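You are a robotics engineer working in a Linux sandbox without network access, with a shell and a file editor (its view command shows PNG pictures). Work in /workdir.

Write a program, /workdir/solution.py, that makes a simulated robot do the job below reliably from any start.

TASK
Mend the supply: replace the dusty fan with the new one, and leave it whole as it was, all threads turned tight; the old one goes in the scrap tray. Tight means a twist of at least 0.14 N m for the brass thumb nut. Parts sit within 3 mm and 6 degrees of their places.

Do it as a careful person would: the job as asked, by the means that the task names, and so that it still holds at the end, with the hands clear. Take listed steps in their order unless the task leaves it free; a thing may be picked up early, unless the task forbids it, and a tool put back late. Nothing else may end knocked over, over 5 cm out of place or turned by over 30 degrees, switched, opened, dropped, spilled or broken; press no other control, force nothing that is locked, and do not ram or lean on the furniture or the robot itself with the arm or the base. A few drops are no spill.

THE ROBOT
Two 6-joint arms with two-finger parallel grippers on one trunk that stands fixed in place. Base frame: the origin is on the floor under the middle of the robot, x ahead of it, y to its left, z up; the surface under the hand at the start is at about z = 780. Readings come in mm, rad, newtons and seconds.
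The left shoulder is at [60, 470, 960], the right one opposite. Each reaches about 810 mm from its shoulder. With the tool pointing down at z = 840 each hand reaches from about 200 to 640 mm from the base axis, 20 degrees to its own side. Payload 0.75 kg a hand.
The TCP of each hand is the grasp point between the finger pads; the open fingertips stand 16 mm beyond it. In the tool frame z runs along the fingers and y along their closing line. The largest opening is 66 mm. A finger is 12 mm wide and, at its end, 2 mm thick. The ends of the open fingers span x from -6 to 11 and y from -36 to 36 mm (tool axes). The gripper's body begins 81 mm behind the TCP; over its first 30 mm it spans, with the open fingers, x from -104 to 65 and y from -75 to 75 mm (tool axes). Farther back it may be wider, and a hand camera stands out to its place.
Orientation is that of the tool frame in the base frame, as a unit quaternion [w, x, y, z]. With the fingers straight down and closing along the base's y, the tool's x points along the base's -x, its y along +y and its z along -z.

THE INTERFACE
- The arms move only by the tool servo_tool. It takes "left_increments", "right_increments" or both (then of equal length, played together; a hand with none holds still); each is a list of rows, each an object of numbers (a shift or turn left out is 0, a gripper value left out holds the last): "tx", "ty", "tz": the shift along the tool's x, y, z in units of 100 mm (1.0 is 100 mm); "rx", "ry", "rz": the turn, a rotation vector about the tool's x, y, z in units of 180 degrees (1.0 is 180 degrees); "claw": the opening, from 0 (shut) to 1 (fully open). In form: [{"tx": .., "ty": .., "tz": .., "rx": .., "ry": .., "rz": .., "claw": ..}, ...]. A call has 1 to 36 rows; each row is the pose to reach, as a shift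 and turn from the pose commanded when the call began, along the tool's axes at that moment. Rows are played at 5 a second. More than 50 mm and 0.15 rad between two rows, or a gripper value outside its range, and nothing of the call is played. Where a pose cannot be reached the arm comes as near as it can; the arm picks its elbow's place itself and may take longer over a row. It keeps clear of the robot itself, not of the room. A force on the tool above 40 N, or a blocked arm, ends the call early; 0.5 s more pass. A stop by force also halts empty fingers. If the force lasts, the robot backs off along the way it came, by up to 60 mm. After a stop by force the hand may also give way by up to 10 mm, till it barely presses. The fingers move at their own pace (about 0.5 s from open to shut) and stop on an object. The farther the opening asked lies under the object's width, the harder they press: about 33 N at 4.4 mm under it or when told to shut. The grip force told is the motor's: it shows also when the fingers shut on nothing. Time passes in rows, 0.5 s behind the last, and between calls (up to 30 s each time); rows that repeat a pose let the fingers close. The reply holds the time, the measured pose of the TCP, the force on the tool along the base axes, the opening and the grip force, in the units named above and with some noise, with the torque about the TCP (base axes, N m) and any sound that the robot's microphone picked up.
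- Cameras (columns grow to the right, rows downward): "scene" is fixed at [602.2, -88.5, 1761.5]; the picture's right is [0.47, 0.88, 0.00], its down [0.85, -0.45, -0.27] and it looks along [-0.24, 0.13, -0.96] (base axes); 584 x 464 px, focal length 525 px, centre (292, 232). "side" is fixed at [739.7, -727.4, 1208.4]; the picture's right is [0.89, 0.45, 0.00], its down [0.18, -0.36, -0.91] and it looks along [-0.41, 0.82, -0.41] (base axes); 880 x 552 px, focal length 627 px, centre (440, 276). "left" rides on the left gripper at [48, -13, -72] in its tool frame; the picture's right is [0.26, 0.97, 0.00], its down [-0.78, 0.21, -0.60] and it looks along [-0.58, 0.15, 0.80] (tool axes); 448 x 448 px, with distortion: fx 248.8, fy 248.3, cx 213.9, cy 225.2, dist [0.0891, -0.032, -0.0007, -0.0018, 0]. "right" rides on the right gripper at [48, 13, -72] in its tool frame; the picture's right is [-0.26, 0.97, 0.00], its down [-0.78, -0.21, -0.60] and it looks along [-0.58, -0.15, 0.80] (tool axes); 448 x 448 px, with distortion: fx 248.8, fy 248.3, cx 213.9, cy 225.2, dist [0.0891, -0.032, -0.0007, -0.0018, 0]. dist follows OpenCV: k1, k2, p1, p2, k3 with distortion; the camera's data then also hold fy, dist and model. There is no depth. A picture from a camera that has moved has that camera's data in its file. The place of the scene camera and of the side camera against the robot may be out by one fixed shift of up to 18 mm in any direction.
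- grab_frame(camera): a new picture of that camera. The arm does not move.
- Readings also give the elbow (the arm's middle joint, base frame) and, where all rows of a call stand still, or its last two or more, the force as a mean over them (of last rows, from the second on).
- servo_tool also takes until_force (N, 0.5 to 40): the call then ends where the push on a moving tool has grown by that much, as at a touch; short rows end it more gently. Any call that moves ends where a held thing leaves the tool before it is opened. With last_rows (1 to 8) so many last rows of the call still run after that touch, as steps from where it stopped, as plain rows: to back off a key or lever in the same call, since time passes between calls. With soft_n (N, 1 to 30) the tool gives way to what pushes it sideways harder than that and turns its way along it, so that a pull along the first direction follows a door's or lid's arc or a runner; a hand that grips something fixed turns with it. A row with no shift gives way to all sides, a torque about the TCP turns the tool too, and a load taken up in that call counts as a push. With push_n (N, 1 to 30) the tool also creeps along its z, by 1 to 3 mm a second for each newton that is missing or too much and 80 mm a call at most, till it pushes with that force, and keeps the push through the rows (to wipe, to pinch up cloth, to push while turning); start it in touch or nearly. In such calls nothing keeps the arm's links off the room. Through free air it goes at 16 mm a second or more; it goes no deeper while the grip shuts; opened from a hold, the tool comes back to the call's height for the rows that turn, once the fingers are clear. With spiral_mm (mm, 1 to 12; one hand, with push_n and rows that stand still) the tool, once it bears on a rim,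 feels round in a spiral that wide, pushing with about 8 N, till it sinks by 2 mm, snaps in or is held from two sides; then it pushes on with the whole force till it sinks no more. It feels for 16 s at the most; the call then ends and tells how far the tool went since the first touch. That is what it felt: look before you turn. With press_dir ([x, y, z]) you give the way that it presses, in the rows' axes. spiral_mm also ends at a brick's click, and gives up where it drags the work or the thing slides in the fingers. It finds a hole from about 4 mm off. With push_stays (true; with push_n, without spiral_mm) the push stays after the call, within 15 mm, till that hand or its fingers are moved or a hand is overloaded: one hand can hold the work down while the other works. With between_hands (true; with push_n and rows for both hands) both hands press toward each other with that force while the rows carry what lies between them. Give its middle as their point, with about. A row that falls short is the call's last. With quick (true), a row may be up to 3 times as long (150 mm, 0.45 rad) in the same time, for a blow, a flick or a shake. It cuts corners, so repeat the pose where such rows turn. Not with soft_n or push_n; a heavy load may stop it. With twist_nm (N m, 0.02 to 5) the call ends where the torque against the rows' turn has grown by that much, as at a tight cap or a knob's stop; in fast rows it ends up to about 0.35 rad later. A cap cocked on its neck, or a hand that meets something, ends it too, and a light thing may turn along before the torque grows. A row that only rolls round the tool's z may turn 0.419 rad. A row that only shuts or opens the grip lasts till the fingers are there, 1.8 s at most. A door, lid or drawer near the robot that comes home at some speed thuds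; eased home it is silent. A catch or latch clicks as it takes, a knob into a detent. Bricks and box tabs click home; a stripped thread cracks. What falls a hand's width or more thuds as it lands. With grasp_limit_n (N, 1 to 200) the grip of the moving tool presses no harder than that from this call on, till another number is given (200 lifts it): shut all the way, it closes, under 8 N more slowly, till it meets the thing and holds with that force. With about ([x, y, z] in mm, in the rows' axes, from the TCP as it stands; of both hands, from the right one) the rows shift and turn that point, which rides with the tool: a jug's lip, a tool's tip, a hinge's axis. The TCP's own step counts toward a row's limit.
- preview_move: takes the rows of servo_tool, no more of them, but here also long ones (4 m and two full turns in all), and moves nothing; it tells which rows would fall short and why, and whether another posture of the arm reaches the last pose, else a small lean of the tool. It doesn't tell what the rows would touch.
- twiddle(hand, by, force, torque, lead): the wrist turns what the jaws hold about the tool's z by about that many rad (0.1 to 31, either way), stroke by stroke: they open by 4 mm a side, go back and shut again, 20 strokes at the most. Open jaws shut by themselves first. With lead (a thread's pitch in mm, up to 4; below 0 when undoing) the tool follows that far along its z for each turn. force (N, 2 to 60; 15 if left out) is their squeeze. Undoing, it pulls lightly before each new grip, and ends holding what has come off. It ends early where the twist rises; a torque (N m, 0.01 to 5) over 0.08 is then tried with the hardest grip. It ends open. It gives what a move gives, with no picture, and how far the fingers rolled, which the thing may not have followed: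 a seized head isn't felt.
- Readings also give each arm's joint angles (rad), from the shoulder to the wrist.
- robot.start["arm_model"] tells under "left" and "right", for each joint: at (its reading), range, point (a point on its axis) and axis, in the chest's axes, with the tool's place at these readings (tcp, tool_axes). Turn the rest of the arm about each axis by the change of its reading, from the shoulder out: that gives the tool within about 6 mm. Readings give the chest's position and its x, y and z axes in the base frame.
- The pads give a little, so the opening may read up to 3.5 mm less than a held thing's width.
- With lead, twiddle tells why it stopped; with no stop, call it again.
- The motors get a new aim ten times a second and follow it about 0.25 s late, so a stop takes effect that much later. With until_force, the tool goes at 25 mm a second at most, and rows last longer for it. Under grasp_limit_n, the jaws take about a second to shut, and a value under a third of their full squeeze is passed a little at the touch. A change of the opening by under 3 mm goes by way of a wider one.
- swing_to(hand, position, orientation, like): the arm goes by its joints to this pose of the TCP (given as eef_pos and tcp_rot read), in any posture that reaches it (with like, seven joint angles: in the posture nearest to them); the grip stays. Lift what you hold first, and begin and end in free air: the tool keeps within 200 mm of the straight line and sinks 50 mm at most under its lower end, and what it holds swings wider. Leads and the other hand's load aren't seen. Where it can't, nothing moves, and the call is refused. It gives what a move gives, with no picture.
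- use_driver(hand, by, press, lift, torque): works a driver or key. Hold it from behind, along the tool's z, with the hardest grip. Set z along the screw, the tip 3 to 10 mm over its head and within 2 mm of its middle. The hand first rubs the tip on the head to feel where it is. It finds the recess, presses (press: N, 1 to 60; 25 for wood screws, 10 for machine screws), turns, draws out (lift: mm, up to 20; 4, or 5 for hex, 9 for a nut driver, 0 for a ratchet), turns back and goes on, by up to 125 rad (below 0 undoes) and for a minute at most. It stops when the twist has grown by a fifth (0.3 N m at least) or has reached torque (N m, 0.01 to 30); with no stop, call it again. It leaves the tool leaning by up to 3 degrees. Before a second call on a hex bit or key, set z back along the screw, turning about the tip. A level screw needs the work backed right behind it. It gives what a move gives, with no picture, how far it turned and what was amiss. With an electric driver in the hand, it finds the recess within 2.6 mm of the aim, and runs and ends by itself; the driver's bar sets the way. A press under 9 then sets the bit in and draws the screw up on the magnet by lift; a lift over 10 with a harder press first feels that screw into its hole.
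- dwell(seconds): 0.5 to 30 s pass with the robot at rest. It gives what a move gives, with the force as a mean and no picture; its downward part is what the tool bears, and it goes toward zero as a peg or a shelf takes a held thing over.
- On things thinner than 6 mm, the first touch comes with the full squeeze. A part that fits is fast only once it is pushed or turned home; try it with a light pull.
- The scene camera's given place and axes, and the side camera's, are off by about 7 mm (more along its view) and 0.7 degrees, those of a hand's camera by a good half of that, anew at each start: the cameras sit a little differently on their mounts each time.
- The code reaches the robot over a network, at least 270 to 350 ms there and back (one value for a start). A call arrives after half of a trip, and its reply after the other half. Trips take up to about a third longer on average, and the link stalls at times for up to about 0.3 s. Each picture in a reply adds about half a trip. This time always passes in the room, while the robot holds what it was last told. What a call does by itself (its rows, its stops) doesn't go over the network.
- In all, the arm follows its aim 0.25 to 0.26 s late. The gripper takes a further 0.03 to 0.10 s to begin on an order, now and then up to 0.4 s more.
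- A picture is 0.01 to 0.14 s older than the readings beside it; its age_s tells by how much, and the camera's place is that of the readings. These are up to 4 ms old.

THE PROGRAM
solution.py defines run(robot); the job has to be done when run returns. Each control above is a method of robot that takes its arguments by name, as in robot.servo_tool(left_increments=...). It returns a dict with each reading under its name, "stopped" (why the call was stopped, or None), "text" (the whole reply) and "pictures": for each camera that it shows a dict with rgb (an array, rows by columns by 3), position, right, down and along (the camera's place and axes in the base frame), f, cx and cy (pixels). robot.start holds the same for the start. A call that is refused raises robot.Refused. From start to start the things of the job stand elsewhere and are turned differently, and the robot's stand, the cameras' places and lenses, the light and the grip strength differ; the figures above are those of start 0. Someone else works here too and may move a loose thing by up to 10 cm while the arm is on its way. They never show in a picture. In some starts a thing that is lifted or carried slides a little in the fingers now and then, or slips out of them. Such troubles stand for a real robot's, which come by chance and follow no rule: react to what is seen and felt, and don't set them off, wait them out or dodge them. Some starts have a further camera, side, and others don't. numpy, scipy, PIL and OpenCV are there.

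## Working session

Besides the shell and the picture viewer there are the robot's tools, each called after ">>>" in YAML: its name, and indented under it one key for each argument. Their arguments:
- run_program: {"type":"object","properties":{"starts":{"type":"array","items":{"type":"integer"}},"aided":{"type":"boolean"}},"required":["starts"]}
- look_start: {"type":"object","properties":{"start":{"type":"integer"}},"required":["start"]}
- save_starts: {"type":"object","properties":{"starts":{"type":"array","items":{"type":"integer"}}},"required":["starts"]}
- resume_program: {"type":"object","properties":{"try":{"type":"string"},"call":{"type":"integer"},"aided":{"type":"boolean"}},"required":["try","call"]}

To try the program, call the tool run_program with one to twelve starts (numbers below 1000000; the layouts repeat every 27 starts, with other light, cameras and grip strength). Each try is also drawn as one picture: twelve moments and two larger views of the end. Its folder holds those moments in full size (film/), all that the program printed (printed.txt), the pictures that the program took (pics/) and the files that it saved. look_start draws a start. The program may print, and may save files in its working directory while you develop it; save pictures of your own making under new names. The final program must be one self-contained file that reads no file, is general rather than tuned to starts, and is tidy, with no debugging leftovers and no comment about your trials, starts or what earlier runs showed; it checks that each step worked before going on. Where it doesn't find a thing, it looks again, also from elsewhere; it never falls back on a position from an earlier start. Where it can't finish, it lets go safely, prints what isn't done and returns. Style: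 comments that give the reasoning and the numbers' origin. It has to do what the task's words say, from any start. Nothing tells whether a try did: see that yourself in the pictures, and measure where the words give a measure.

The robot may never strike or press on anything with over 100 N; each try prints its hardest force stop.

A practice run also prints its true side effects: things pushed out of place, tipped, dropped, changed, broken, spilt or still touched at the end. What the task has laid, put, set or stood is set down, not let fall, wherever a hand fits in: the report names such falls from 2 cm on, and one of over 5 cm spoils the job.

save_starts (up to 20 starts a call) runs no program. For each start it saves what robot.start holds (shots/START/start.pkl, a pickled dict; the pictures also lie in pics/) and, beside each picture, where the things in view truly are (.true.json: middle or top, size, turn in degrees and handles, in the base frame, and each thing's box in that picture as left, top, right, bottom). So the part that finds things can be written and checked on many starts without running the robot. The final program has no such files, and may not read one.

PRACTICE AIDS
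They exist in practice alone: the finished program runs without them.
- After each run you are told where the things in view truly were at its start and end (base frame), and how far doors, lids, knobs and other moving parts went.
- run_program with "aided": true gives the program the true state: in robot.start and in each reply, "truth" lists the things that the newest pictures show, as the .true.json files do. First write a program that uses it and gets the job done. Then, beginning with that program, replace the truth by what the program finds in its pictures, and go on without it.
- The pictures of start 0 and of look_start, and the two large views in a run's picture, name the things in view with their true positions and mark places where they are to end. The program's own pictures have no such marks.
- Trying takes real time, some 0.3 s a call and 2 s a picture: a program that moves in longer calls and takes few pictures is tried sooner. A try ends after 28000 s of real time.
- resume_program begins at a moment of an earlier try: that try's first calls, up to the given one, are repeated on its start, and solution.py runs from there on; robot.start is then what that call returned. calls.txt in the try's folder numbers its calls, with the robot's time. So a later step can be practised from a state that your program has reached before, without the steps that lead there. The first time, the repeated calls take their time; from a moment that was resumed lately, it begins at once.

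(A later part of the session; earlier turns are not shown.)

```bash
cd /workdir && cat src/a_head.py src/b_edges.py src/c_models.py
```

```text
"""Mends the supply: takes off both thumb nuts, the guard and the dusty fan, lays that fan in the
scrap tray, puts on the new fan, the guard and the nuts, and tightens the nuts.

The arms are soft, and their readings are out by some mm and degrees, while a part goes on the
studs only from about 1 mm off.  So nothing is done by the readings alone.  The scene camera only
tells where to point a hand camera.  That one shows the thing and the fingers in one picture, and
every grasp and every fit is steered by it.  Things are found by fitting their edges to a picture.

What is left to do is worked out anew from the supply's state after each step (Job.to_do).  A step
that fails its check raises Trouble; the hands are then cleared, whatever was lost is looked for,
and the list is taken up again.

Lengths are in mm, and angles in rad unless degrees are named.  The robot's figures come from its
description; the things' sizes and colours, and the joints' friction, are measured.
"""

import collections
import contextlib
import itertools

import cv2
import numpy as np
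from scipy.spatial.transform import Rotation


# ---------------------------------------------------------------------------------------------
# Rigid motions.  Poses are 4 x 4 matrices.
# ---------------------------------------------------------------------------------------------

def pose(R=None, p=(0, 0, 0)):
    T = np.eye(4)
    if R is not None:
        T[:3, :3] = R
    T[:3, 3] = p
    return T


def shift(x, y, z):
    return pose(None, (x, y, z))


def rot(vector):
    return cv2.Rodrigues(np.asarray(vector, float))[0]


def rotvec(R):
    return Rotation.from_matrix(R[:3, :3]).as_rotvec()


def flat(x, y, z, yaw):
    """Pose of a thing that lies level, turned by yaw (rad) about the vertical."""
    return pose(rot((0, 0, yaw)), (x, y, z))


def inv(T):
    return pose(T[:3, :3].T, -T[:3, :3].T @ T[:3, 3])


def apply(T, points):
    return np.asarray(points, float) @ T[:3, :3].T + T[:3, 3]


def small(T):
    """The six numbers (shift, rotation vector) of a pose."""
    return np.concatenate([T[:3, 3], rotvec(T)])


def from_small(v):
    return pose(rot(v[3:]), v[:3])


def difference(A, B):
    """From pose B to pose A: the shift and the rotation vector, in the axes that they are given in."""
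    return np.concatenate([A[:3, 3] - B[:3, 3], rotvec(A[:3, :3] @ B[:3, :3].T)])


def moved(T, d):
    """The pose that lies by the difference d from T."""
    return pose(rot(d[3:]) @ T[:3, :3], T[:3, 3] + d[:3])


def yaw_of(T):
    return np.arctan2(T[1, 0], T[0, 0])


def tilt_of(T):
    """Angle (degrees) between a pose's z and the z of the frame that it is given in."""
    return np.degrees(np.arccos(np.clip(T[2, 2], -1, 1)))


def wrap(angle, period=2 * np.pi):
    return (angle + period / 2) % period - period / 2


def norm(v):
    return float(np.linalg.norm(v))


def unit(v):
    v = np.asarray(v, float)
    return v / np.maximum(np.linalg.norm(v, axis=-1, keepdims=True), 1e-9)


# ---------------------------------------------------------------------------------------------
# Pictures, and fitting the known edges of a thing to them
# ---------------------------------------------------------------------------------------------

def shades(rgb):
    """Colours without their brightness, so that shadows do not count.  The 0.05 calms the grain in the dark."""
    return rgb / (rgb.sum(-1, keepdims=True) + 0.05)


class View:
    """One picture with its lens, and the camera's pose as the robot gives it."""

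    def __init__(self, picture):
        self.rgb = np.asarray(picture["rgb"], np.float32) / 255
        self.height, self.width = self.rgb.shape[:2]
        self.f = np.array([picture["f"], picture.get("fy") or picture["f"]], float)
        self.centre = np.array([picture["cx"], picture["cy"]], float) - 0.5     # counted from a pixel's middle
        dist = picture.get("dist")
        self.dist = np.zeros(5) if dist is None else np.asarray(dist, float)
        u, _, vt = np.linalg.svd(np.stack([picture[k] for k in ("right", "down", "along")], 1))
        self.given = pose(u @ vt, picture["position"])

    def project(self, points):
        """Pixels of points given in the camera's frame; far outside for what cannot be seen."""
        z = points[..., 2]
        x, y = points[..., 0] / np.maximum(z, 1), points[..., 1] / np.maximum(z, 1)
        k1, k2, p1, p2, k3 = self.dist
        r2 = np.minimum(x * x + y * y, 2.2)     # the lens formula folds back beyond the picture
        gain = 1 + r2 * (k1 + r2 * (k2 + r2 * k3))
        return self.centre + self.f * np.stack([x * gain + 2 * p1 * x * y + p2 * (r2 + 2 * x * x),
                                                y * gain + 2 * p2 * x * y + p1 * (r2 + 2 * y * y)], -1)

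    def inside(self, pixels, margin=1.0):
        return np.all((pixels >= margin) & (pixels <= [self.width - 1 - margin, self.height - 1 - margin]), -1)

    def shows(self, pixels, hidden, margin=1.0):
        """Which pixels lie in the picture and not under the mask hidden, if there is one."""
        free = True if hidden is None else self.sample(pixels, hidden.astype(np.float32)) < 0.01
        return self.inside(pixels, margin) & free

    def sample(self, pixels, image=None):
        """Colours at an array of pixels whose last axis is (column, row)."""
        image = self.rgb if image is None else image
        grid = np.clip(pixels, -1e4, 1e4).astype(np.float32).reshape(pixels.shape[0], -1, 2)
        values = cv2.remap(image, grid, None, cv2.INTER_LINEAR, borderMode=cv2.BORDER_REPLICATE)
        return values.reshape(pixels.shape[:-1] + image.shape[2:])

    def mask(self, solids):
        """The pixels covered by convex solids, each given by points in the camera's frame."""
        covered = np.zeros((self.height, self.width), np.uint8)
        for points in solids:
            hull = cv2.convexHull(np.clip(self.project(points), -3000, 3000).round().astype(np.int32))
            cv2.fillConvexPoly(covered, hull, 1)
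        return covered


# How the colour changes across an edge, towards its normal, as weights of red, green and blue.
ANY = np.zeros(3)
LIGHTER = np.ones(3) / np.sqrt(3)
BLUER = unit([-1, 0, 1])
REDDER = unit([0.5, -1, 0])


class Edges:
    """Points on a thing's edges.  Each has the edge's direction, its normal, its contrast, and the
    mm by which the picture's edge may differ from it (rough)."""

    def __init__(self):
        self.points, self.along, self.across, self.contrast = (np.zeros((0, 3)) for _ in range(4))
        self.group, self.rough = np.zeros(0, "U8"), np.zeros(0)

    def add(self, group, points, along, across, contrast, rough=0.0):
        for name, new in (("points", points), ("along", along), ("across", across), ("contrast", contrast)):
            setattr(self, name, np.vstack([getattr(self, name), np.broadcast_to(new, points.shape)]))
        self.group = np.append(self.group, [group] * len(points))
        self.rough = np.append(self.rough, np.broadcast_to(rough, len(points)))
        return self

    def line(self, group, a, b, across, contrast, step, rough=0.0):
        a, b = np.asarray(a, float), np.asarray(b, float)
        count = max(1, round(norm(b - a) / step))
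        part = (np.arange(count)[:, None] + 0.5) / count
        return self.add(group, a + part * (b - a), unit(b - a), across, contrast, rough)

    def circle(self, group, centre, radius, contrast, count, rough=0.3):
        angle = (np.arange(count) + 0.5) * 2 * np.pi / count
        out = np.stack([np.cos(angle), np.sin(angle), 0 * angle], 1)
        return self.add(group, centre + radius * out, np.cross([0, 0, 1], out), out, contrast, rough)

    def rectangle(self, group, centre, half_x, half_y, contrast, step, corner):
        """Four sides that leave out so many mm at each corner, where they are rounded."""
        x, y = np.eye(3)[:2]
        for out, along, far, half in ((x, y, half_x, half_y), (y, x, half_y, half_x)):
            for side in (-1, 1):
                middle = centre + side * far * out
                self.line(group, middle - (half - corner) * along, middle + (half - corner) * along,
                          side * out, contrast, step, 0.3)
        return self

    def where(self, keep):
        part = Edges()
        for name in vars(part):
            setattr(part, name, getattr(self, name)[keep])
        return part

    def joined(self, other, T, group):
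        """These edges with those of another thing that lies at T."""
        R = T[:3, :3].T
        return self.where(slice(None)).add(group, apply(T, other.points), other.along @ R, other.across @ R,
                                           other.contrast, other.rough)

    def in_picture(self, view, T):
        """Pixels and unit normals in the picture, for the thing at T in the camera's frame."""
        points = apply(T, self.points)
        pixels = view.project(points)
        along = unit(view.project(points + 0.1 * self.along @ T[:3, :3].T) - pixels)
        across = view.project(points + 0.1 * self.across @ T[:3, :3].T) - pixels
        normals = along[:, ::-1] * [1, -1]
        return pixels, normals * np.where(np.sum(normals * across, 1) < 0, -1, 1)[:, None]

    def visible(self, view, T, hidden=None):
        return self.where(view.shows(view.project(apply(T, self.points)), hidden, 3))


def edge_strength(view, edges, pixels, normals, offsets):
    """How well the picture shows each edge, at some offsets (px) along the edge's normal.

    The step in colour is taken over 1.5 px, about the lenses' blur, as a mean over 3 px of the edge."""
    along = normals[:, ::-1] * [1, -1]
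    grid = (pixels[:, None, None, None] + offsets[:, None, None, None] * normals[:, None, None, None]
            + np.array([-0.75, 0.75])[:, None, None] * normals[:, None, None, None]
            + np.array([-1.0, 0, 1])[:, None] * along[:, None, None, None])
    colours = view.sample(grid)
    step = colours[:, :, 1].mean(2) - colours[:, :, 0].mean(2)
    drift = colours[:, :, :, 2].mean(2) - colours[:, :, :, 0].mean(2)
    signed = np.einsum("nsc,nc->ns", step, edges.contrast)
    strength = np.where(edges.contrast.any(1)[:, None], signed, np.linalg.norm(step, axis=2))
    # An edge that runs across the expected one, such as the wood's grain, counts for less.
    return strength - 0.5 * np.linalg.norm(drift, axis=2), strength


def match_edges(view, edges, T, reach, least=0.02):
    """For each point the best edge within reach (px): its pixel, the normal, and if there is one.

    A step under least is the camera's grain.  A parabola through the peak places the edge between pixels."""
    pixels, normals = edges.in_picture(view, T)
    reach = np.broadcast_to(reach, len(pixels))[:, None]
    most = int(2 * reach.max()) + 1
    offsets = np.arange(-most, most + 1) / 2
    quality, strength = edge_strength(view, edges, pixels, normals, offsets)
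    before, middle, after = strength[:, :-2], strength[:, 1:-1], strength[:, 2:]
    peaks = (middle >= before) & (middle > after) & (quality[:, 1:-1] > least) & (np.abs(offsets[1:-1]) <= reach)
    score = np.where(peaks, quality[:, 1:-1] / (1 + (offsets[1:-1] / reach) ** 2), 0)
    best = score.argmax(1)
    a, b, c = (v[np.arange(len(best)), best] for v in (before, middle, after))
    offset = offsets[1:-1][best] + 0.25 * (a - c) / np.minimum(a - 2 * b + c, -1e-6)
    return pixels + offset[:, None] * normals, normals, score.max(1) > 0


class Fit:
    """A fitted pose in the camera's frame, with what speaks for it."""

    def __init__(self, T, edges, agrees):
        self.T, self.edges, self.agrees = T, edges, agrees
        self.score = 0.0        # from 0 to 1; set by whoever knows which edges matter
        self.count = int(agrees.sum())

    def marks(self):
        """For each group of edges that shows, the part of its points that lie on an edge in the picture."""
        groups = {group: self.agrees[self.edges.group == group] for group in np.unique(self.edges.group)}
        return {group: float(agrees.mean()) for group, agrees in groups.items() if len(agrees) >= 5}


def fit_edges(view, edges, T, sigma, hidden=None, reaches=(4, 3, 2, 1.5), prior=None):
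    """Moves the pose T till the edges lie on those in the picture.

    sigma (six numbers, mm and degrees, in the thing's own axes) is how far the pose may be from
    the prior; it holds the directions that the visible edges leave open.  The edges are sought
    anew within each of the reaches (px), and four Gauss-Newton steps follow each time."""
    prior = T if prior is None else prior
    weight = 1 / (np.asarray(sigma, float) * [1, 1, 1, np.pi / 180, np.pi / 180, np.pi / 180]) ** 2
    nudges = [from_small(v) for v in np.eye(6) * 1e-4]
    for reach in reaches:
        seen = edges.visible(view, T, hidden)
        if len(seen.points) < 8:
            return Fit(T, seen, np.zeros(len(seen.points), bool))
        rough = seen.rough * view.f[0] / np.maximum(apply(T, seen.points)[:, 2], 50)
        targets, normals, found = match_edges(view, seen, T, reach + rough)

        def misses(candidate):
            return np.sum((view.project(apply(candidate, seen.points)) - targets) * normals, 1)

        for _ in range(4):
            miss = misses(T)
            slopes = np.stack([misses(T @ nudge) - miss for nudge in nudges], 1) / 1e-4
            # Neighbouring points share their errors, so each counts as good to 1 px at best.
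            trust = found / (1 + (miss / (0.3 * reach + rough / 2)) ** 2) / (1 + 3 * rough ** 2)
            information = slopes.T @ (trust[:, None] * slopes) + np.diag(weight)
            T = T @ from_small(-np.linalg.solve(information,
                                                slopes.T @ (trust * miss) + weight * small(inv(prior) @ T)))
    # A sharp edge is placed to about 0.3 px, so one that is 0.7 px off is another edge.
    return Fit(T, seen, found & (np.abs(misses(T)) < np.hypot(0.7, 1.4 * rough)))


class Chart:
    """A picture redrawn on a plane, for a coarse search: there a thing keeps its shape as it moves."""

    def __init__(self, view, plane, half, hidden=None):
        self.plane, self.eye = plane, inv(plane)[:3, 3]
        self.step = 1.4 * norm(self.eye) / view.f[0]        # mm for a cell, a little over a pixel
        self.middle = int(half / self.step)
        x, y = np.meshgrid(*[np.arange(-self.middle, self.middle + 1) * self.step] * 2)
        pixels = view.project(apply(plane, np.stack([x, y, 0 * x], -1)))
        self.rgb = view.sample(pixels, cv2.GaussianBlur(view.rgb, (0, 0), 0.7))
        self.seen = view.shows(pixels, hidden)
        self.slopes = [cv2.Sobel(self.rgb, cv2.CV_32F, *d, scale=1 / 8) for d in ((1, 0), (0, 1))]
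        self.votes = {}

    def cells(self, points):
        """Where points in the plane's frame appear in the chart (column, row)."""
        seen_at = self.eye + (points - self.eye) * (self.eye[2] / (self.eye[2] - points[..., 2:]))
        return seen_at[..., :2] / self.step + self.middle

    def votes_for(self, direction, contrast):
        """From 0 to 1 for each cell: is there an edge with this normal (in 16ths of a turn) near by?"""
        key = (direction, *contrast)
        if key not in self.votes:
            c, s = np.float32([np.cos(direction * np.pi / 8), np.sin(direction * np.pi / 8)])
            across = c * self.slopes[0] + s * self.slopes[1]
            along = np.linalg.norm(s * self.slopes[0] - c * self.slopes[1], axis=2)
            strength = across @ contrast.astype(np.float32) if contrast.any() else np.linalg.norm(across, axis=2)
            # Beyond the grain (0.025) a strong edge has no more say than a faint one.
            votes = np.clip((strength - along) / (np.abs(strength) + 0.025), 0, 1) * self.seen
            self.votes[key] = (votes + cv2.dilate(votes, np.ones((3, 3)))) / 2
        return self.votes[key]

    def search(self, edges, poses, reach, count=1):
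        """Slides the thing from each pose by up to reach (mm) in the plane; the best places first.
        Places within 4 cells of each other lead to the same fit, and count as one."""
        reach, found = int(reach / self.step), []
        for T in poses:
            local = inv(self.plane) @ T
            points = apply(local, edges.points)
            cells = self.cells(points)
            along, across = (self.cells(points + 0.1 * d @ local[:3, :3].T) - cells
                             for d in (edges.along, edges.across))
            normals = along[:, ::-1] * [1, -1]
            normals *= np.sign(np.sum(normals * across, 1))[:, None]
            directions = np.round(np.arctan2(normals[:, 1], normals[:, 0]) * 8 / np.pi).astype(int) % 16
            total = np.zeros((2 * reach + 1,) * 2, np.float32)
            for (u, v), direction, contrast in zip(cells.round().astype(int), directions, edges.contrast):
                if reach <= min(u, v) and max(u, v) <= 2 * self.middle - reach:
                    total += self.votes_for(direction, contrast)[v - reach:v + reach + 1, u - reach:u + reach + 1]
            scale = self.step * (1 - points[:, 2].mean() / self.eye[2])
            for _ in range(count):
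                v, u = np.unravel_index(total.argmax(), total.shape)
                found.append((total[v, u], self.plane @ shift((u - reach) * scale, (v - reach) * scale, 0) @ local))
                cv2.circle(total, (int(u), int(v)), 4, 0, -1)
        found.sort(key=lambda pair: -pair[0])
        distinct = []
        for _, T in found:
            if all(norm(T[:3, 3] - other[:3, 3]) > 4 * self.step for other in distinct):
                distinct.append(T)
        return distinct[:count]

# ---------------------------------------------------------------------------------------------
# The things' shapes
# ---------------------------------------------------------------------------------------------

FULL_GAP = 66.0                 # the gripper's largest opening
TABLE_Z = 780.0                 # the table's top, from the robot's description

# The things' sizes, measured in close pictures.  The lid's frame has its origin in the middle of
# the lid's top, and x along the lid towards the fan.
LID_HEIGHT = 50.0
LID_HALF = (75.0, 43.0)
SEAT = np.array([25.0, 0.0, 0.0])                           # where the fan's middle belongs
STUDS = np.array([[5.0, -20.0, 0.0], [45.0, 20.0, 0.0]])    # through two opposite corners of the fan
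STUD_HEIGHT = 35.0
HALF = 25.0                                                 # of the side of a fan and of the guard
FAN_HEIGHT, GUARD_HEIGHT, NUT_HEIGHT = 20.0, 7.0, 14.0
NUT_RADIUS = 10.0
NUT_SEATED, NUT_FREE = 27.0, 31.0       # a nut's underside over the lid: on the guard, and at the thread's start
TRAY_HALF, TRAY_HEIGHT, TRAY_FLOOR = (65.0, 55.0), 28.0, 4.0


def lattice(xs, ys, zs):
    return np.stack(np.meshgrid(xs, ys, zs), -1).reshape(-1, 3).astype(float)


def box(x0, x1, y0, y1, z0, z1):
    return np.array([(x, y, z) for x in (x0, x1) for y in (y0, y1) for z in (z0, z1)], float)


def drum(centre, radius, z0, z1):
    angle = np.arange(12) * np.pi / 6
    return np.array([(radius * np.cos(a), radius * np.sin(a), z) for a in angle for z in (z0, z1)]) + centre


LID_TINT = unit([-0.2, 0.1, 1])     # the grey lid less the wood


def lid_edges():
    """Eight slots of 2.4 x 56 mm, four screws and the rim.  The rim is rounded, and the light
    decides where its edge appears, to about 0.5 mm."""
    edges = Edges()
    for side, end in ((-1, "slot end"), (1, "fan end")):
        for x in np.arange(-66, -23, 6):
            edges.line("slot", (x + side * 1.2, -26, 0), (x + side * 1.2, 26, 0), (side, 0, 0), LIGHTER, 6.5)
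            edges.line("marks", (x - 0.6, side * 28, 0), (x + 0.6, side * 28, 0), (0, side, 0), LIGHTER, 0.6, 0.1)
        for y in (-37, 37):
            edges.circle("marks", (side * 69, y, 0), 2.05, LIGHTER, 8, 0.5)
        edges.line("side", (-72, side * 42.15, -1.1), (72, side * 42.15, -1.1), (0, side, 0), -LID_TINT, 2.5, 0.6)
        edges.line(end, (side * 74.15, -40, -1.1), (side * 74.15, 40, -1.1), (side, 0, 0), -LID_TINT, 2.5, 0.45)
    return edges


LID = lid_edges()


def outline(eye, half, height, contrast, step, corner):
    """A box's outline against what lies behind it: its foot where a wall faces the eye, else its rim."""
    rim, foot = (Edges().rectangle("outline", np.array([0, 0, z]), *half, contrast, step, corner) for z in (height, 0))
    facing = np.sum((eye - rim.points) * rim.across, 1) > 0
    return rim.where(~facing).joined(foot.where(facing), np.eye(4), "outline")


def frame_edges(edges, z, bore):
    """Adds what fans and guard share: a round opening and four corner holes in a top at this height."""
    for x in (-20, 20):
        for y in (-20, 20):
            edges.circle("holes", (x, y, z), 2.5, LIGHTER, 10)
    return edges.circle("holes", (0, 0, z), bore, LIGHTER, 56)


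def fan_edges(eye, tint):
    """The frame, which differs from the wood by this tint, and the round label on the hub."""
    edges = outline(eye, (24.85, 24.85), FAN_HEIGHT, -tint, 2.5, 1.5)
    edges.contrast[edges.points[:, 2] == 0] = ANY       # the walls fade to grey at their foot
    return frame_edges(edges, FAN_HEIGHT, 22.95).circle("label", (0, 0, FAN_HEIGHT - 0.5), 10.5, -LIGHTER, 28)


def guard_edges(eye):
    """The frame and the grille: two rings and a cross of bars.

    Beyond an edge of the grille the eye sees either its wall, which is darker, or whatever lies
    under the guard.  Where it sees only a sliver of wall, the two edges run into each other."""
    edges = frame_edges(Edges(), GUARD_HEIGHT, 22.3)
    for radius in (11.5, 17.5):
        for side in (-1, 1):
            edges.circle("grille", (0, 0, GUARD_HEIGHT - 0.3), radius + 0.7 * side, -side * LIGHTER, 32)
    edges = edges.where(np.abs(edges.points[:, :2]).min(1) > 2.0)
    for along, across in (np.eye(3)[[0, 1]], np.eye(3)[[1, 0]]):
        for far in (-20.3, -14.5, -8.5, 8.5, 14.5, 20.3):
            for side in (-1, 1):
                middle = far * along + 0.85 * side * across + (0, 0, GUARD_HEIGHT - 0.3)
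                edges.add("grille", middle[None], along, side * across, -LIGHTER, 0.3)
    wall = -np.sum(unit(eye - edges.points) * edges.across, 1) * np.sign(edges.contrast[:, 0])
    edges.contrast[wall < 0.03] = ANY
    edges = edges.where((wall < 0.03) | (wall > 0.15))
    return edges.joined(outline(eye, (24.85, 24.85), GUARD_HEIGHT, ANY, 2.5, 1.5), np.eye(4), "outline")


def nut_edges(eye, held=False):
    """The outline of a thumb nut's head, and its hole, as seen from the point eye.

    The knurled head has a mean radius of 9.7 mm and stands on a collar of 4 mm.  From nearly
    straight above, the wall is a mere sliver, and the top's rim is the outline all round."""
    edges = Edges().circle("outline", (0, 0, NUT_HEIGHT - 0.4), 9.7, ANY, 64, 0.45)
    if norm(eye[:2]) > 0.25 * eye[2]:
        near, low = unit([eye[0], eye[1], 0]), Edges().circle("outline", (0, 0, 4.0), 9.7, ANY, 64, 0.45)
        edges = edges.where(edges.across @ near < 0.2).joined(low.where(low.across @ near > 0.3), np.eye(4), "outline")
    if held:        # light then comes through the hole, and it hardly shows
        return edges.circle("outline", (0, 0, NUT_HEIGHT), 2.1, ANY, 16, 0.5)
    return edges.circle("holes", (0, 0, NUT_HEIGHT), 2.1, LIGHTER, 24, 0.4)


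def tray_edges(eye):
    return outline(eye, TRAY_HALF, TRAY_HEIGHT, -REDDER, 5, 10)


OPENING = Edges().circle("top", (0, 0, 0), 22.35, LIGHTER, 56)     # the dark disc in the bare seat


def finger_edges(gap):
    """The three edges that outline each fingertip, in the tool's frame, as the hand cameras show them."""
    edges = Edges()
    for side in (-1, 1):
        def point(x, y, z):
            return np.array([x, side * (gap / 2 + y), z])
        edges.line("tip", point(7.3, 0.0, 15.4), point(-0.5, -0.15, 15.0), (0, 0, 1), LIGHTER, 0.8)
        edges.line("back", point(-2.17, 0.0, 12.95), point(-13.87, 3.2, -21.05), (-1, 0, 0), LIGHTER, 1.8)
        edges.line("front", point(8.74, 2.33, 13.2), point(14.79, 13.78, -14.8), (1, 0, 0), LIGHTER, 1.5)
    return edges


def finger_solids(gap):
    """Each finger as a convex solid, 1 mm too large, up to its root."""
    solids = []
    for side in (-1, 1):
        tip = box(-2.5, 9.3, -1, 2.6, 16, 16)
        root = box(-23, 22.5, 4.5, 28, -45, -45)
        solids.append((np.vstack([tip, root]) + [0, gap / 2, 0]) * [1, side, 1])
    return solids


def finger_roots(gap):
    """The blocks that carry the fingers.  They are next to the camera, and fill the picture's corners."""
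    return [(box(-26, 24.5, 8, 40, -42, -66) + [0, gap / 2, 0]) * [1, side, 1] for side in (-1, 1)]


def nominal_mount(side):
    """The hand camera in the tool's frame, as described: 50 mm off the axis, 15 degrees round it, 72 mm back."""
    turn = rot((0, 0, np.radians(15 if side == "right" else -15)))
    return pose(turn @ [[0, -0.8, -0.6], [1, 0, 0], [0, -0.6, 0.8]], turn @ [50, 0, -72])
```

```bash
cd /workdir && cat src/d_parts.py src/e_lid.py src/f_scene.py src/h_bench.py
```

```text
# ---------------------------------------------------------------------------------------------
# The loose things in a hand camera's picture
# ---------------------------------------------------------------------------------------------

class Kind:
    """A kind of loose thing.  Its origin is the middle of its underside.

    It looks the same in as many turns as symmetry says (0: in any).  edges gives its edges as seen
    from a point."""

    def __init__(self, name, half, height, edges, symmetry, pads=None, colour=None):
        self.name, self.half, self.height, self.symmetry = name, np.broadcast_to(half, 2), height, symmetry
        self.edges_from = edges
        self.pads = pads        # how far over its underside the middle of the finger pads goes
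        self.colour = colour    # some spots, weights for the shades there, and the least that they come to
        self.round = symmetry == 0
        self.opening = 32.0 if self.round else FULL_GAP     # 6 mm to spare on each side of a nut

    def solid(self, margin):
        if self.round:
            return drum((0, 0, 0), self.half[0] + margin, -margin, self.height + margin)
        x, y = self.half + margin
        return box(-x, x, -y, y, -margin, self.height + margin)

    def has_its_colour(self, view, T, hidden):
        if self.colour is None:
            return True
        spots, weights, least = self.colour
        pixels = view.project(apply(T, spots))
        values = (shades(view.sample(pixels)) @ weights)[view.shows(pixels, hidden)]
        return len(values) > 0 and np.median(values) > least

    def refined(self, view, T, hidden, sigma, prior):
        """The fit next to T.  The worst group of edges counts for half of the score, as a wrong
        thing often fits all groups but one."""
        fit = fit_edges(view, self.edges_from(inv(T)[:3, 3]), T, sigma, hidden, (6, 4, 3, 2, 1.5), prior)
        marks = list(fit.marks().values())
        fit.score = (np.mean(marks) + min(marks)) / 2 if marks and fit.count >= 20 else 0.0
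        return fit

    def fits(self, view, guess, hidden, doubt, sigma, turn):
        """Fits near the guess: first from the guess itself, then from a search within doubt (mm)
        and turn (degrees, in steps of 5) of it.  sigma is as for fit_edges."""
        yield self.refined(view, guess, hidden, sigma, guess)
        edges = self.edges_from(inv(guess)[:3, 3])
        turns = [0] if self.round else np.radians(np.linspace(-turn, turn, 1 + 2 * int(np.ceil(turn / 5))))
        poses = [guess @ flat(0, 0, rise * sigma[2], angle) for angle in turns for rise in (-1, 0, 1)]
        chart = Chart(view, guess @ shift(0, 0, self.height), doubt + 1.8 * self.half[0] + 10, hidden)
        found = [self.refined(view, T, hidden, sigma, T) for T in chart.search(edges, poses, doubt, 5)]
        yield from sorted(found, key=lambda fit: -fit.score)


def label_print(view, T):
    """The print on the hub of a fan at T in the camera's frame: 4 cells to the mm, without shadows.
    Only dark strokes under 3 mm wide are kept, within 8.3 mm of the middle, clear of the label's rim."""
    x, y = np.meshgrid(*[np.linspace(-10.5, 10.5, 85)] * 2)
    light = np.log(view.sample(view.project(apply(T, np.stack([x, y, 0 * x + FAN_HEIGHT - 0.5], -1)))).mean(2) + 0.02)
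    ink = cv2.morphologyEx(light, cv2.MORPH_BLACKHAT, np.ones((11, 11))) * (np.hypot(x, y) < 8.3)
    return ink - cv2.GaussianBlur(ink, (0, 0), 4)


def likeness(label, other):
    """The correlation of two prints at the best shift within 1 mm."""
    return float(cv2.matchTemplate(label, other[4:-4, 4:-4], cv2.TM_CCOEFF_NORMED).max())


# The fingertips stand 5 mm beyond the middle of the pads, so they stay clear of what a part lies on.
# In shades, green less blue is about 0.24 on brass and 0.14 at most on the wood.
NUT_TOP = drum(0, 6, NUT_HEIGHT, NUT_HEIGHT)
NUT = Kind("thumb nut", NUT_RADIUS, NUT_HEIGHT, nut_edges, 0, 8.5, (NUT_TOP, (0, 1, -1), 0.18))
HELD_NUT = Kind("thumb nut", NUT_RADIUS, NUT_HEIGHT, lambda eye: nut_edges(eye, True), 0)
GUARD = Kind("guard", HALF, GUARD_HEIGHT, guard_edges, 4, 7.0)
# The fans have one shape.  Blue less red is about 0.2 on the new one's frame and -0.2 on the dust.
FRAME = np.array([(x * a, y * b, FAN_HEIGHT) for x in (-1, 1) for y in (-1, 1) for a, b in ((22, 16), (16, 22))])
OLD_FAN = Kind("dusty fan", HALF, FAN_HEIGHT, lambda eye: fan_edges(eye, ANY), 4, 10.0, (FRAME, (1, 0, -1), 0.07))
NEW_FAN = Kind("new fan", HALF, FAN_HEIGHT, lambda eye: fan_edges(eye, BLUER), 4, 10.0, (FRAME, (-1, 0, 1), -0.07))
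# Red less green is 0.3 or more in the tray, and 0.16 at most on the wood.
FLOOR = lattice(np.linspace(-50, 50, 6), np.linspace(-40, 40, 5), [TRAY_FLOOR])
TRAY = Kind("scrap tray", TRAY_HALF, TRAY_HEIGHT, tray_edges, 2, colour=(FLOOR, (1, -1, 0), 0.23))

# ---------------------------------------------------------------------------------------------
# The supply in a hand camera's picture
# ---------------------------------------------------------------------------------------------

SURE = 0.9      # no wrong fit scores this well, so the search can end there


def slot_pattern(view, T, hidden):
    """How well the picture's light and dark match the eight slots (a correlation), if they show.

    The edges alone fit nearly as well one slot further on; the plain lid at both ends tells."""
    x, y = np.meshgrid(np.arange(-72, -8, 3), np.arange(-24, 25, 8))
    pixels = view.project(apply(T, np.stack([x, y, 0 * x], -1))).reshape(-1, 2)
    light = ((x % 6 != 0) | (x < -66) | (x > -24)).ravel()
    seen = view.shows(pixels, hidden)
    if min(np.sum(seen & light), np.sum(seen & ~light)) < 4:
        return None
    return float(np.corrcoef(view.sample(pixels)[seen].sum(1) + 1e-6 * light[seen], light[seen])[0, 1])


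class Supply:
    """The supply's lid and what is mounted on it at present."""

    def __init__(self):
        self.place = None           # the lid's middle in the base frame
        self.home = None            # where it belongs
        self.parts = [OLD_FAN, GUARD]
        self.nuts = {0: NUT_SEATED, 1: NUT_SEATED}      # for each stud that has one, its height over the lid

    @property
    def height(self):
        return sum(part.height for part in self.parts)

    def at(self, point, z, yaw=0.0):
        """The tool's pose, fingers down, over a point of the lid."""
        return self.place @ flat(point[0], point[1], z, yaw) @ DOWN

    def edges_in(self, view, T, in_front):
        """The edges that can be seen with the lid at T, and the mask of what hides the lid.
        Nuts, studs and the stack of fan and guard hide 1 mm more than their size."""
        upright = [drum(stud, NUT_RADIUS + 1, 26, 46) if i in self.nuts else drum(stud, 3, self.height, STUD_HEIGHT)
                   for i, stud in enumerate(STUDS)]
        above = in_front + [apply(T, solid) for solid in upright]
        seat, top, stack = shift(*SEAT), OPENING, []
        if self.parts:
            seat = shift(SEAT[0], 0, self.height - self.parts[-1].height)
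            top = self.parts[-1].edges_from(inv(T @ seat)[:3, 3])
            top, stack = top.where(top.points[:, 2] > 0), [apply(T, box(-1, 51, -26, 26, 0, self.height + 1))]
        hidden, top = view.mask(above + stack), top.visible(view, T @ seat, view.mask(above))
        lid = LID.visible(view, T, hidden)
        return lid.joined(top, seat, "top") if len(top.points) >= 20 else lid, hidden

    def refined(self, view, T, in_front):
        """The fit next to T.  The slots alone leave the tilt open, so it is held till the ends are found."""
        for tilt, reaches in ((0.3, (6, 4, 3)), (2, (3, 2, 1.5))):
            edges, hidden = self.edges_in(view, T, in_front)
            fit = fit_edges(view, edges, T, (20, 20, 20, tilt, tilt, 5), reaches=reaches)
            T = fit.T
        pattern = slot_pattern(view, T, hidden)
        marks = dict(fit.marks(), **({} if pattern is None else {"pattern": pattern}))
        # The lid's lines are all alike, so it takes three kinds of them; the top part alone fixes a place.
        enough = len(marks) + ("top" in marks) >= 3 and fit.count >= 60
        fit.score = float(np.mean(list(marks.values()))) if enough else 0.0
        return fit

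    def fit(self, view, guess, in_front, doubt):
        """The lid in the camera's frame; doubt (mm) is how far it is likely to lie from the guess."""
        best = None
        for reach in (0, doubt, 2 * doubt + 20):
            for T in self.searched(view, guess, in_front, reach) if reach else [guess]:
                fit = self.refined(view, T, in_front)
                best = fit if best is None or fit.score > best.score else best
                if best.score >= SURE:
                    return best
            # The best fit may have slipped by one slot.
            neighbours = [self.refined(view, best.T @ shift(x, 0, 0), in_front) for x in (-6, 6)]
            best = max([best] + neighbours, key=lambda fit: fit.score)
            if best.score >= SURE:
                break
        return best

    def searched(self, view, guess, in_front, reach):
        """The best places within reach (mm) of the guess, in turn by the lid and by its top part.
        A wide search also allows for 12 degrees of turn and 20 mm of height."""
        edges = self.edges_in(view, guess, in_front)[0]
        turns = np.radians(np.arange(-1, 1.1, 0.25 if reach > 15 else 0.5) * (12 if reach > 15 else 5))
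        rises = np.arange(-1, 1.1, 0.25) * min(reach, 20)
        poses = [guess @ shift(*SEAT) @ flat(0, 0, rise, turn) @ shift(*-SEAT) for turn in turns for rise in rises]
        lists = []
        for part, height in ((edges.group != "top", 0), (edges.group == "top", self.height)):
            if part.sum() > 30:
                chart = Chart(view, guess @ shift(0, 0, height), 100 + reach, view.mask(in_front))
                lists.append(chart.search(edges.where(part), poses, reach, 4))
        return [T for rank in zip(*lists) for T in rank]

# ---------------------------------------------------------------------------------------------
# The overview from the scene camera: good to about 25 mm, enough to aim a hand camera
# ---------------------------------------------------------------------------------------------

CELL = 2.5      # mm; about a pixel of the scene camera.  The map spans what the arms can reach.
MAP_X, MAP_Y = np.meshgrid(np.arange(150, 850, CELL), np.arange(-600, 600, CELL))


def table_map(view, height):
    """The picture redrawn on the level plane at this height over the table, and which cells it shows."""
    pixels = view.project(apply(inv(view.given), np.stack([MAP_X, MAP_Y, 0 * MAP_X + TABLE_Z + height], -1)))
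    return view.sample(pixels), view.inside(pixels)


def within(x, y, half_x, half_y):
    return (np.abs(x) < half_x) & (np.abs(y) < half_y)


def supply_pattern(x, y):
    """In blue light the grey lid is bright, its slots less so, the wood dim and the fan dark."""
    return np.select([within(x - SEAT[0], y, 26, 26), within(x + 45, y, 22, 28), within(x, y, *LID_HALF)],
                     [0.25, 0.75, 1.0], 0.45)


def fan_pattern(x, y):
    """The new fan's frame is blue, its blades and hub only half as much so."""
    return within(x, y, HALF, HALF) * np.where(np.hypot(x, y) > 21, 1.0, 0.5)


def tray_pattern(x, y):
    return within(x, y, *TRAY_HALF) * 1.0


def best_match(image, pattern, half, period, least):
    """Where a pattern shows most strongly with a correlation of at least this much, or None.

    The pattern reaches half (mm) from its middle and repeats after period (degrees).  Faint things
    in the wood can correlate as well as the real one, so the contrast counts too."""
    count = int(half / CELL)
    x, y = np.meshgrid(*[np.arange(-count, count + 1) * CELL] * 2)
    best = (0, None)
    for yaw in np.radians(np.arange(0, period, 4)):
        c, s = np.cos(yaw), np.sin(yaw)
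        template = cv2.GaussianBlur(pattern(c * x + s * y, c * y - s * x).astype(np.float32), (0, 0), 0.7)
        likeness = cv2.matchTemplate(image, template, cv2.TM_CCOEFF_NORMED)
        strength = cv2.matchTemplate(image, template, cv2.TM_CCOEFF) * (likeness > least) * likeness ** 4
        row, column = np.array(np.unravel_index(strength.argmax(), strength.shape)) + count
        if strength.max() > best[0]:
            best = (strength.max(), flat(MAP_X[row, column], MAP_Y[row, column], TABLE_Z, yaw))
    return best[1]


def supply_in_scene(view):
    place = best_match(table_map(view, LID_HEIGHT)[0][..., 2].copy(), supply_pattern, 90, 360, 0.55)
    return None if place is None else place @ shift(0, 0, LID_HEIGHT)


def new_fan_in_scene(view):
    shade = shades(table_map(view, FAN_HEIGHT)[0])
    return best_match(shade[..., 2] - shade[..., 0], fan_pattern, 40, 90, 0.6)


def tray_in_scene(view):
    shade = shades(table_map(view, 20)[0])
    return best_match(shade[..., 0] - shade[..., 1], tray_pattern, 90, 180, 0.6)


def best_stretch(votes):
    """The run of cells whose votes add up to the most, less the 4 by which the grain is blurred."""
    total = np.concatenate([[0], np.cumsum(votes)])
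    end = (total - np.minimum.accumulate(total)).argmax()
    return slice(total[:end + 1].argmin() + 4, end - 4)


def bare_table(view):
    """For each cell of the map, the distance (mm) to anything that is not bare table.

    The middle of the map is mostly table, and gives its colour and grain.  The floor has nearly the
    wood's colour, but under half of its grain.  The table stands square to the robot."""
    rgb, seen = table_map(view, 0)
    light = np.log(rgb.sum(2) + 0.05)
    grain = np.abs(cv2.GaussianBlur(light, (0, 0), 0.7) - cv2.GaussianBlur(light, (0, 0), 2))
    grain = cv2.medianBlur(np.clip(grain * 2000, 0, 255).astype(np.uint8), 11)
    shade = cv2.GaussianBlur(shades(rgb), (0, 0), 1.5)
    middle = seen & within(MAP_X - 500, MAP_Y, 130, 280)
    brown = seen & (np.linalg.norm(shade - np.median(shade[middle], 0), axis=2) < 0.06)
    votes = seen * ((brown & (grain > 0.5 * np.median(grain[middle & brown]))) - 0.5)
    columns = best_stretch(votes.sum(0))
    rows = best_stretch(votes[:, columns].sum(1))
    bare = np.zeros(brown.shape, np.uint8)
    bare[rows, columns] = brown[rows, columns]
    return cv2.distanceTransform(np.pad(cv2.medianBlur(bare, 5), 1), cv2.DIST_L2, 5)[1:-1, 1:-1] * CELL

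# ---------------------------------------------------------------------------------------------
# What lies where, and how a part can be taken from one place to another
# ---------------------------------------------------------------------------------------------

PADS = np.array([1.0, 0.0, 10.0])       # the middle of where the fingers grip, in the tool's frame
QUARTERS = np.arange(4) * np.pi / 2
ACROSS = QUARTERS[1::2]                 # the hand's turns in which the jaws close along the lid's length
ALL_ROUND = np.radians(np.arange(0, 360, 15))
ASKEW = (QUARTERS[:, None] + np.radians([0, 7, -7, 14, -14])).ravel()   # the open jaws still clear a fan by 4.5 mm


def grasp(kind, yaw, lean=0.0, offset=0.0):
    """The tool's pose in a part's frame, with the pads so many mm along its side from the middle.

    Leaning about the closing line keeps the pads flat on it.  Beyond 40 degrees, the hand rises by
    a mm for each, to keep the fingertips and the camera off the table."""
    along = rot((0, 0, yaw - wrap(yaw, np.pi / 2)))[:2, 0]
    pads = flat(*offset * along, kind.pads + max(abs(lean) - 40, 0), yaw)
    return pads @ DOWN @ pose(rot((0, np.radians(lean), 0))) @ shift(*-PADS)


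def hand_points(side, gap):
    """Points on the gripper's body, by its described span, on its camera and, if a gap is given, on
    the fingers."""
    rail = lattice(np.linspace(-30, 30, 5), np.linspace(-75, 75, 9), [-74, -111])
    housing = lattice(np.linspace(-104, -45, 4), [-25, 0, 25], [-86, -111])
    points = [rail, housing, apply(nominal_mount(side), lattice([-12, 12], [-12, 12], [2, -20]))]
    for solid in finger_solids(gap) if gap else ():
        points += [solid[:8:2] + t * (solid[8::2] - solid[:8:2]) for t in np.linspace(0, 1.2, 7)]
    return np.vstack(points)


def roll_at(arm, T):
    """The angle of the arm's last joint with the tool at T.  It is infinite where the hand is nearly
    in line with the forearm, as that then has to spin for any small move."""
    q = arm.chain.inverse(arm.as_read(arm.leaned(T)), arm.chain.facing(T))
    return np.inf if q is None or q[4] < 0.45 else wrap(q[5])


# A way to take a part and, once that is known, where to put it.  A degree of lean is the unit of cost.
Route = collections.namedtuple("Route", "arm grasp goal cost")


class Part:
    def __init__(self, kind, place=None):
        self.kind = kind
        self.place = place      # where it was last seen lying; None while it is mounted or held


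class Bench:
    """The things of the job, and the table that they stand on."""

    def __init__(self):
        self.supply, self.tray, self.new_fan = Supply(), Part(TRAY), Part(NEW_FAN)
        self.old_fan, self.guard = Part(OLD_FAN), Part(GUARD)
        self.nuts = [Part(NUT) for _ in STUDS]
        self.bare = None                # as bare_table gives it
        self.offset = np.zeros(3)       # from the scene camera's places to the hand camera's

    def loose(self, but=()):
        return [part for part in [self.tray, self.new_fan, self.old_fan, self.guard] + self.nuts
                if part.place is not None and part not in but]

    def keep_off(self, place):
        """Takes a spot of a fan's size off the bare table."""
        x, y = place[:2, 3] - self.offset[:2]
        self.bare = np.minimum(self.bare, np.hypot(MAP_X - x, MAP_Y - y) - 30)

    def in_tray(self, part):
        """A fan's middle cannot be nearer than 20 mm to the tray's rim, unless it lies on it."""
        if part.place is None:
            return False
        x, y, z = (inv(self.tray.place) @ part.place)[:3, 3]
        return within(x, y, *(TRAY.half - 20)) and z < 15

    def room(self, points, but, floor=TABLE_Z):
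        """The least distance from some points to the things that rise above a floor."""
        lid, nuts = self.supply.place, self.supply.nuts
        boxes = [(lid, LID_HALF, 0), (lid @ shift(*SEAT), HALF, self.supply.height)]
        boxes += [(lid @ shift(*stud), *((NUT_RADIUS, 45) if i in nuts else (4, STUD_HEIGHT)))
                  for i, stud in enumerate(STUDS)]
        boxes += [(part.place, part.kind.half, part.kind.height) for part in self.loose(but)]
        least = np.full(len(points), np.inf)
        for place, half, top in boxes:
            if place[2, 3] + top > floor + 1:
                local = apply(inv(place), points)
                outside = np.maximum(np.column_stack([np.abs(local[:, :2]) - half, local[:, 2] - top]), 0)
                least = np.minimum(least, np.linalg.norm(outside, axis=1))
        return least

    def clearance(self, arm, part, place, G, on_table=True):
        """The room (mm) round a hand that has a part at this place by the grasp G; 0 if it cannot
        stand there or cannot rise from there.  The margins allow for the readings' errors."""
        T = place @ G
        if (min(arm.chain.slack(arm.as_read(shift(0, 0, z) @ T)) for z in (0, 30)) < LEAST_SLACK + 6
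                or abs(roll_at(arm, T)) > MOST_ROLL - 0.2):
            return 0
        body = apply(T, hand_points(arm.side, None))
        points = apply(T, hand_points(arm.side, part.kind.opening)) if on_table else body
        return self.room(points, [part], place[2, 3]).min() if body[:, 2].min() > TABLE_Z + 8 else 0

    def takes(self, part, place, arms, most_lean, turns=QUARTERS, offsets=(0,)):
        """The ways to take a part that lies at this place, leaning by up to so many degrees, and
        with the pads so many mm off its middle.  Leaning, jaws that stand askew, a long roll, under
        14 mm of room and a nearly stretched arm each make the hand less exact, and cost for it.
        With its camera up, the hand's body comes within 16 mm of the table at 40 degrees."""
        leans = np.arange(-most_lean, min(most_lean, 40) + 1, 4)
        for arm, lean, yaw, offset in itertools.product(arms, leans, turns, offsets):
            G = grasp(part.kind, yaw, lean, offset)
            room = self.clearance(arm, part, place, G)
            if room > 3:
                roll, slack = roll_at(arm, place @ G), arm.chain.slack(arm.as_read(place @ G))
                skew = 0 if part.kind.round else np.degrees(abs(wrap(yaw, np.pi / 2)))
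                yield Route(arm, G, None, abs(lean) + skew + abs(offset) + (abs(roll) + abs(roll - arm.joints[5])) / 2
                            + 3 * max(14 - room, 0) + 0.5 * max(32 - slack, 0))

    def cheapest(self, part, takes, goals, costs, on_table=True, accept=lambda goal: True):
        """Of the ways to take a part and the goals for it, the pair that costs least; or None.
        Testing a pair takes time, so goals that are plainly out of reach are sorted out first."""
        order, options = np.argsort(costs), []
        for arm, G, _, cost in takes:
            wrists = goals[order, :3, :3] @ arm.chain.wrist(G) + goals[order, :3, 3] + (0, 0, 30)
            near = np.linalg.norm(wrists - arm.chain.shoulder, axis=1) < arm.chain.span - 2 * LEAST_SLACK
            options += [Route(arm, G, goals[i], cost + costs[i]) for i in order[near][:200]]
        for route in sorted(options, key=lambda route: route.cost)[:1500]:
            if self.clearance(route.arm, part, route.goal, route.grasp, on_table) > 9 and accept(route.goal):
                return route
        return None

    def onto_table(self, part, source, takes, taker, quarters=QUARTERS):
        """A route to a free place where the arm called taker can take the part again, or else as
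        far towards that arm as may be.

        Free means 28 mm round the part, for a finger and the map's error.  Best is a place with
        55 mm round it, well within the taker's reach, and near to where the part comes from."""
        free = self.bare[::4, ::4] > part.kind.half[0] + 20
        points = np.column_stack([MAP_X[::4, ::4][free], MAP_Y[::4, ::4][free], np.full(free.sum(), TABLE_Z)])
        points += self.offset
        room = np.minimum(self.room(points, [part]), self.bare[::4, ::4][free] + 10) - part.kind.half[0]
        points, room = points[room > 28], room[room > 28]
        wrists = points + (0, 0, taker.chain.hand_length + 60)
        slack = taker.chain.span - np.linalg.norm(wrists - taker.chain.shoulder, axis=1)
        costs = (0.7 * np.maximum(45 - slack, 0) + 20 * (slack < 20) + 0.5 * np.maximum(slack - 250, 0)
                 + 0.3 * np.maximum(55 - room, 0) + 0.03 * np.linalg.norm(points - source[:3, 3], axis=1))
        if part not in (self.old_fan, self.new_fan):
            # Nuts and guard keep out of the fans' way: the strip that both arms reach, and the
            # room for a leaning hand.
            costs += 0.1 * np.maximum(130 - np.abs(points[:, 1]), 0)
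            for other in self.loose([self.guard] + self.nuts):
                costs += 0.1 * np.maximum(170 - np.linalg.norm(points - other.place[:3, 3], axis=1), 0)
        turns = np.radians([0, 45, -45, 90, -90, 135, -135, 180])
        goals = np.repeat([[flat(0, 0, 0, yaw_of(source) + turn) for turn in turns]], len(points), 0)
        goals[..., :3, 3] = points[:, None]
        costs = costs[:, None] + np.abs(turns)

        def accept(goal):
            """The taker stands upright there or, if it is too far for that, leans 32 degrees at most."""
            far = taker.chain.slack(goal @ shift(0, 0, 60) @ DOWN) < 20
            return any(take.cost < (45 if far else 5) for take in self.takes(part, goal, [taker], 32 * far, quarters))
        arguments = (part, list(takes), goals.reshape(-1, 4, 4), costs.ravel())
        return self.cheapest(*arguments, accept=accept) or self.cheapest(*arguments)

    def towards(self, part, arms, taker, quarters=QUARTERS):
        """As onto_table, for a part that is lying there.  Where it lies too far out for a square grasp,
        or close beside another thing, it is taken a little askew or off its middle; a nut, in any turn."""
        def route(*ways):
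            return self.onto_table(part, part.place, self.takes(part, part.place, arms, *ways), taker, quarters)
        return route(40) or (route(40, ALL_ROUND) if part.kind.round else route(44, ASKEW, (0, 12, -12)))

    def into_tray(self, takes):
        """A route for the old fan; it lies square in the tray's middle if that can be reached, and
        else turned or a little off, which still leaves the fingers room to open."""
        places = list(itertools.product([0, 10, -10], [0, 6, -6], np.radians(np.arange(0, 360, 22.5))))
        goals = np.array([self.tray.place @ flat(x, y, TRAY_FLOOR, turn) for x, y, turn in places])
        costs = np.array([0.6 * np.hypot(x, y) + 3 * abs(wrap(turn, np.pi / 2)) for x, y, turn in places])
        return self.cheapest(self.old_fan, takes, goals, costs, on_table=False)

    def onto_supply(self, part, takes, point):
        """A route on to the studs, or None.  A nut can go on in any turn, the others in one only."""
        goal = self.supply.place @ shift(point[0], point[1], STUD_HEIGHT)
        routes = [take._replace(goal=goal) for take in takes if part.kind.round
                  or (take.arm.chain.slack(take.arm.as_read(goal @ take.grasp)) > 0
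                      and abs(roll_at(take.arm, goal @ take.grasp)) < MOST_ROLL - 0.2)]
        return min(routes, key=lambda route: route.cost, default=None)
```

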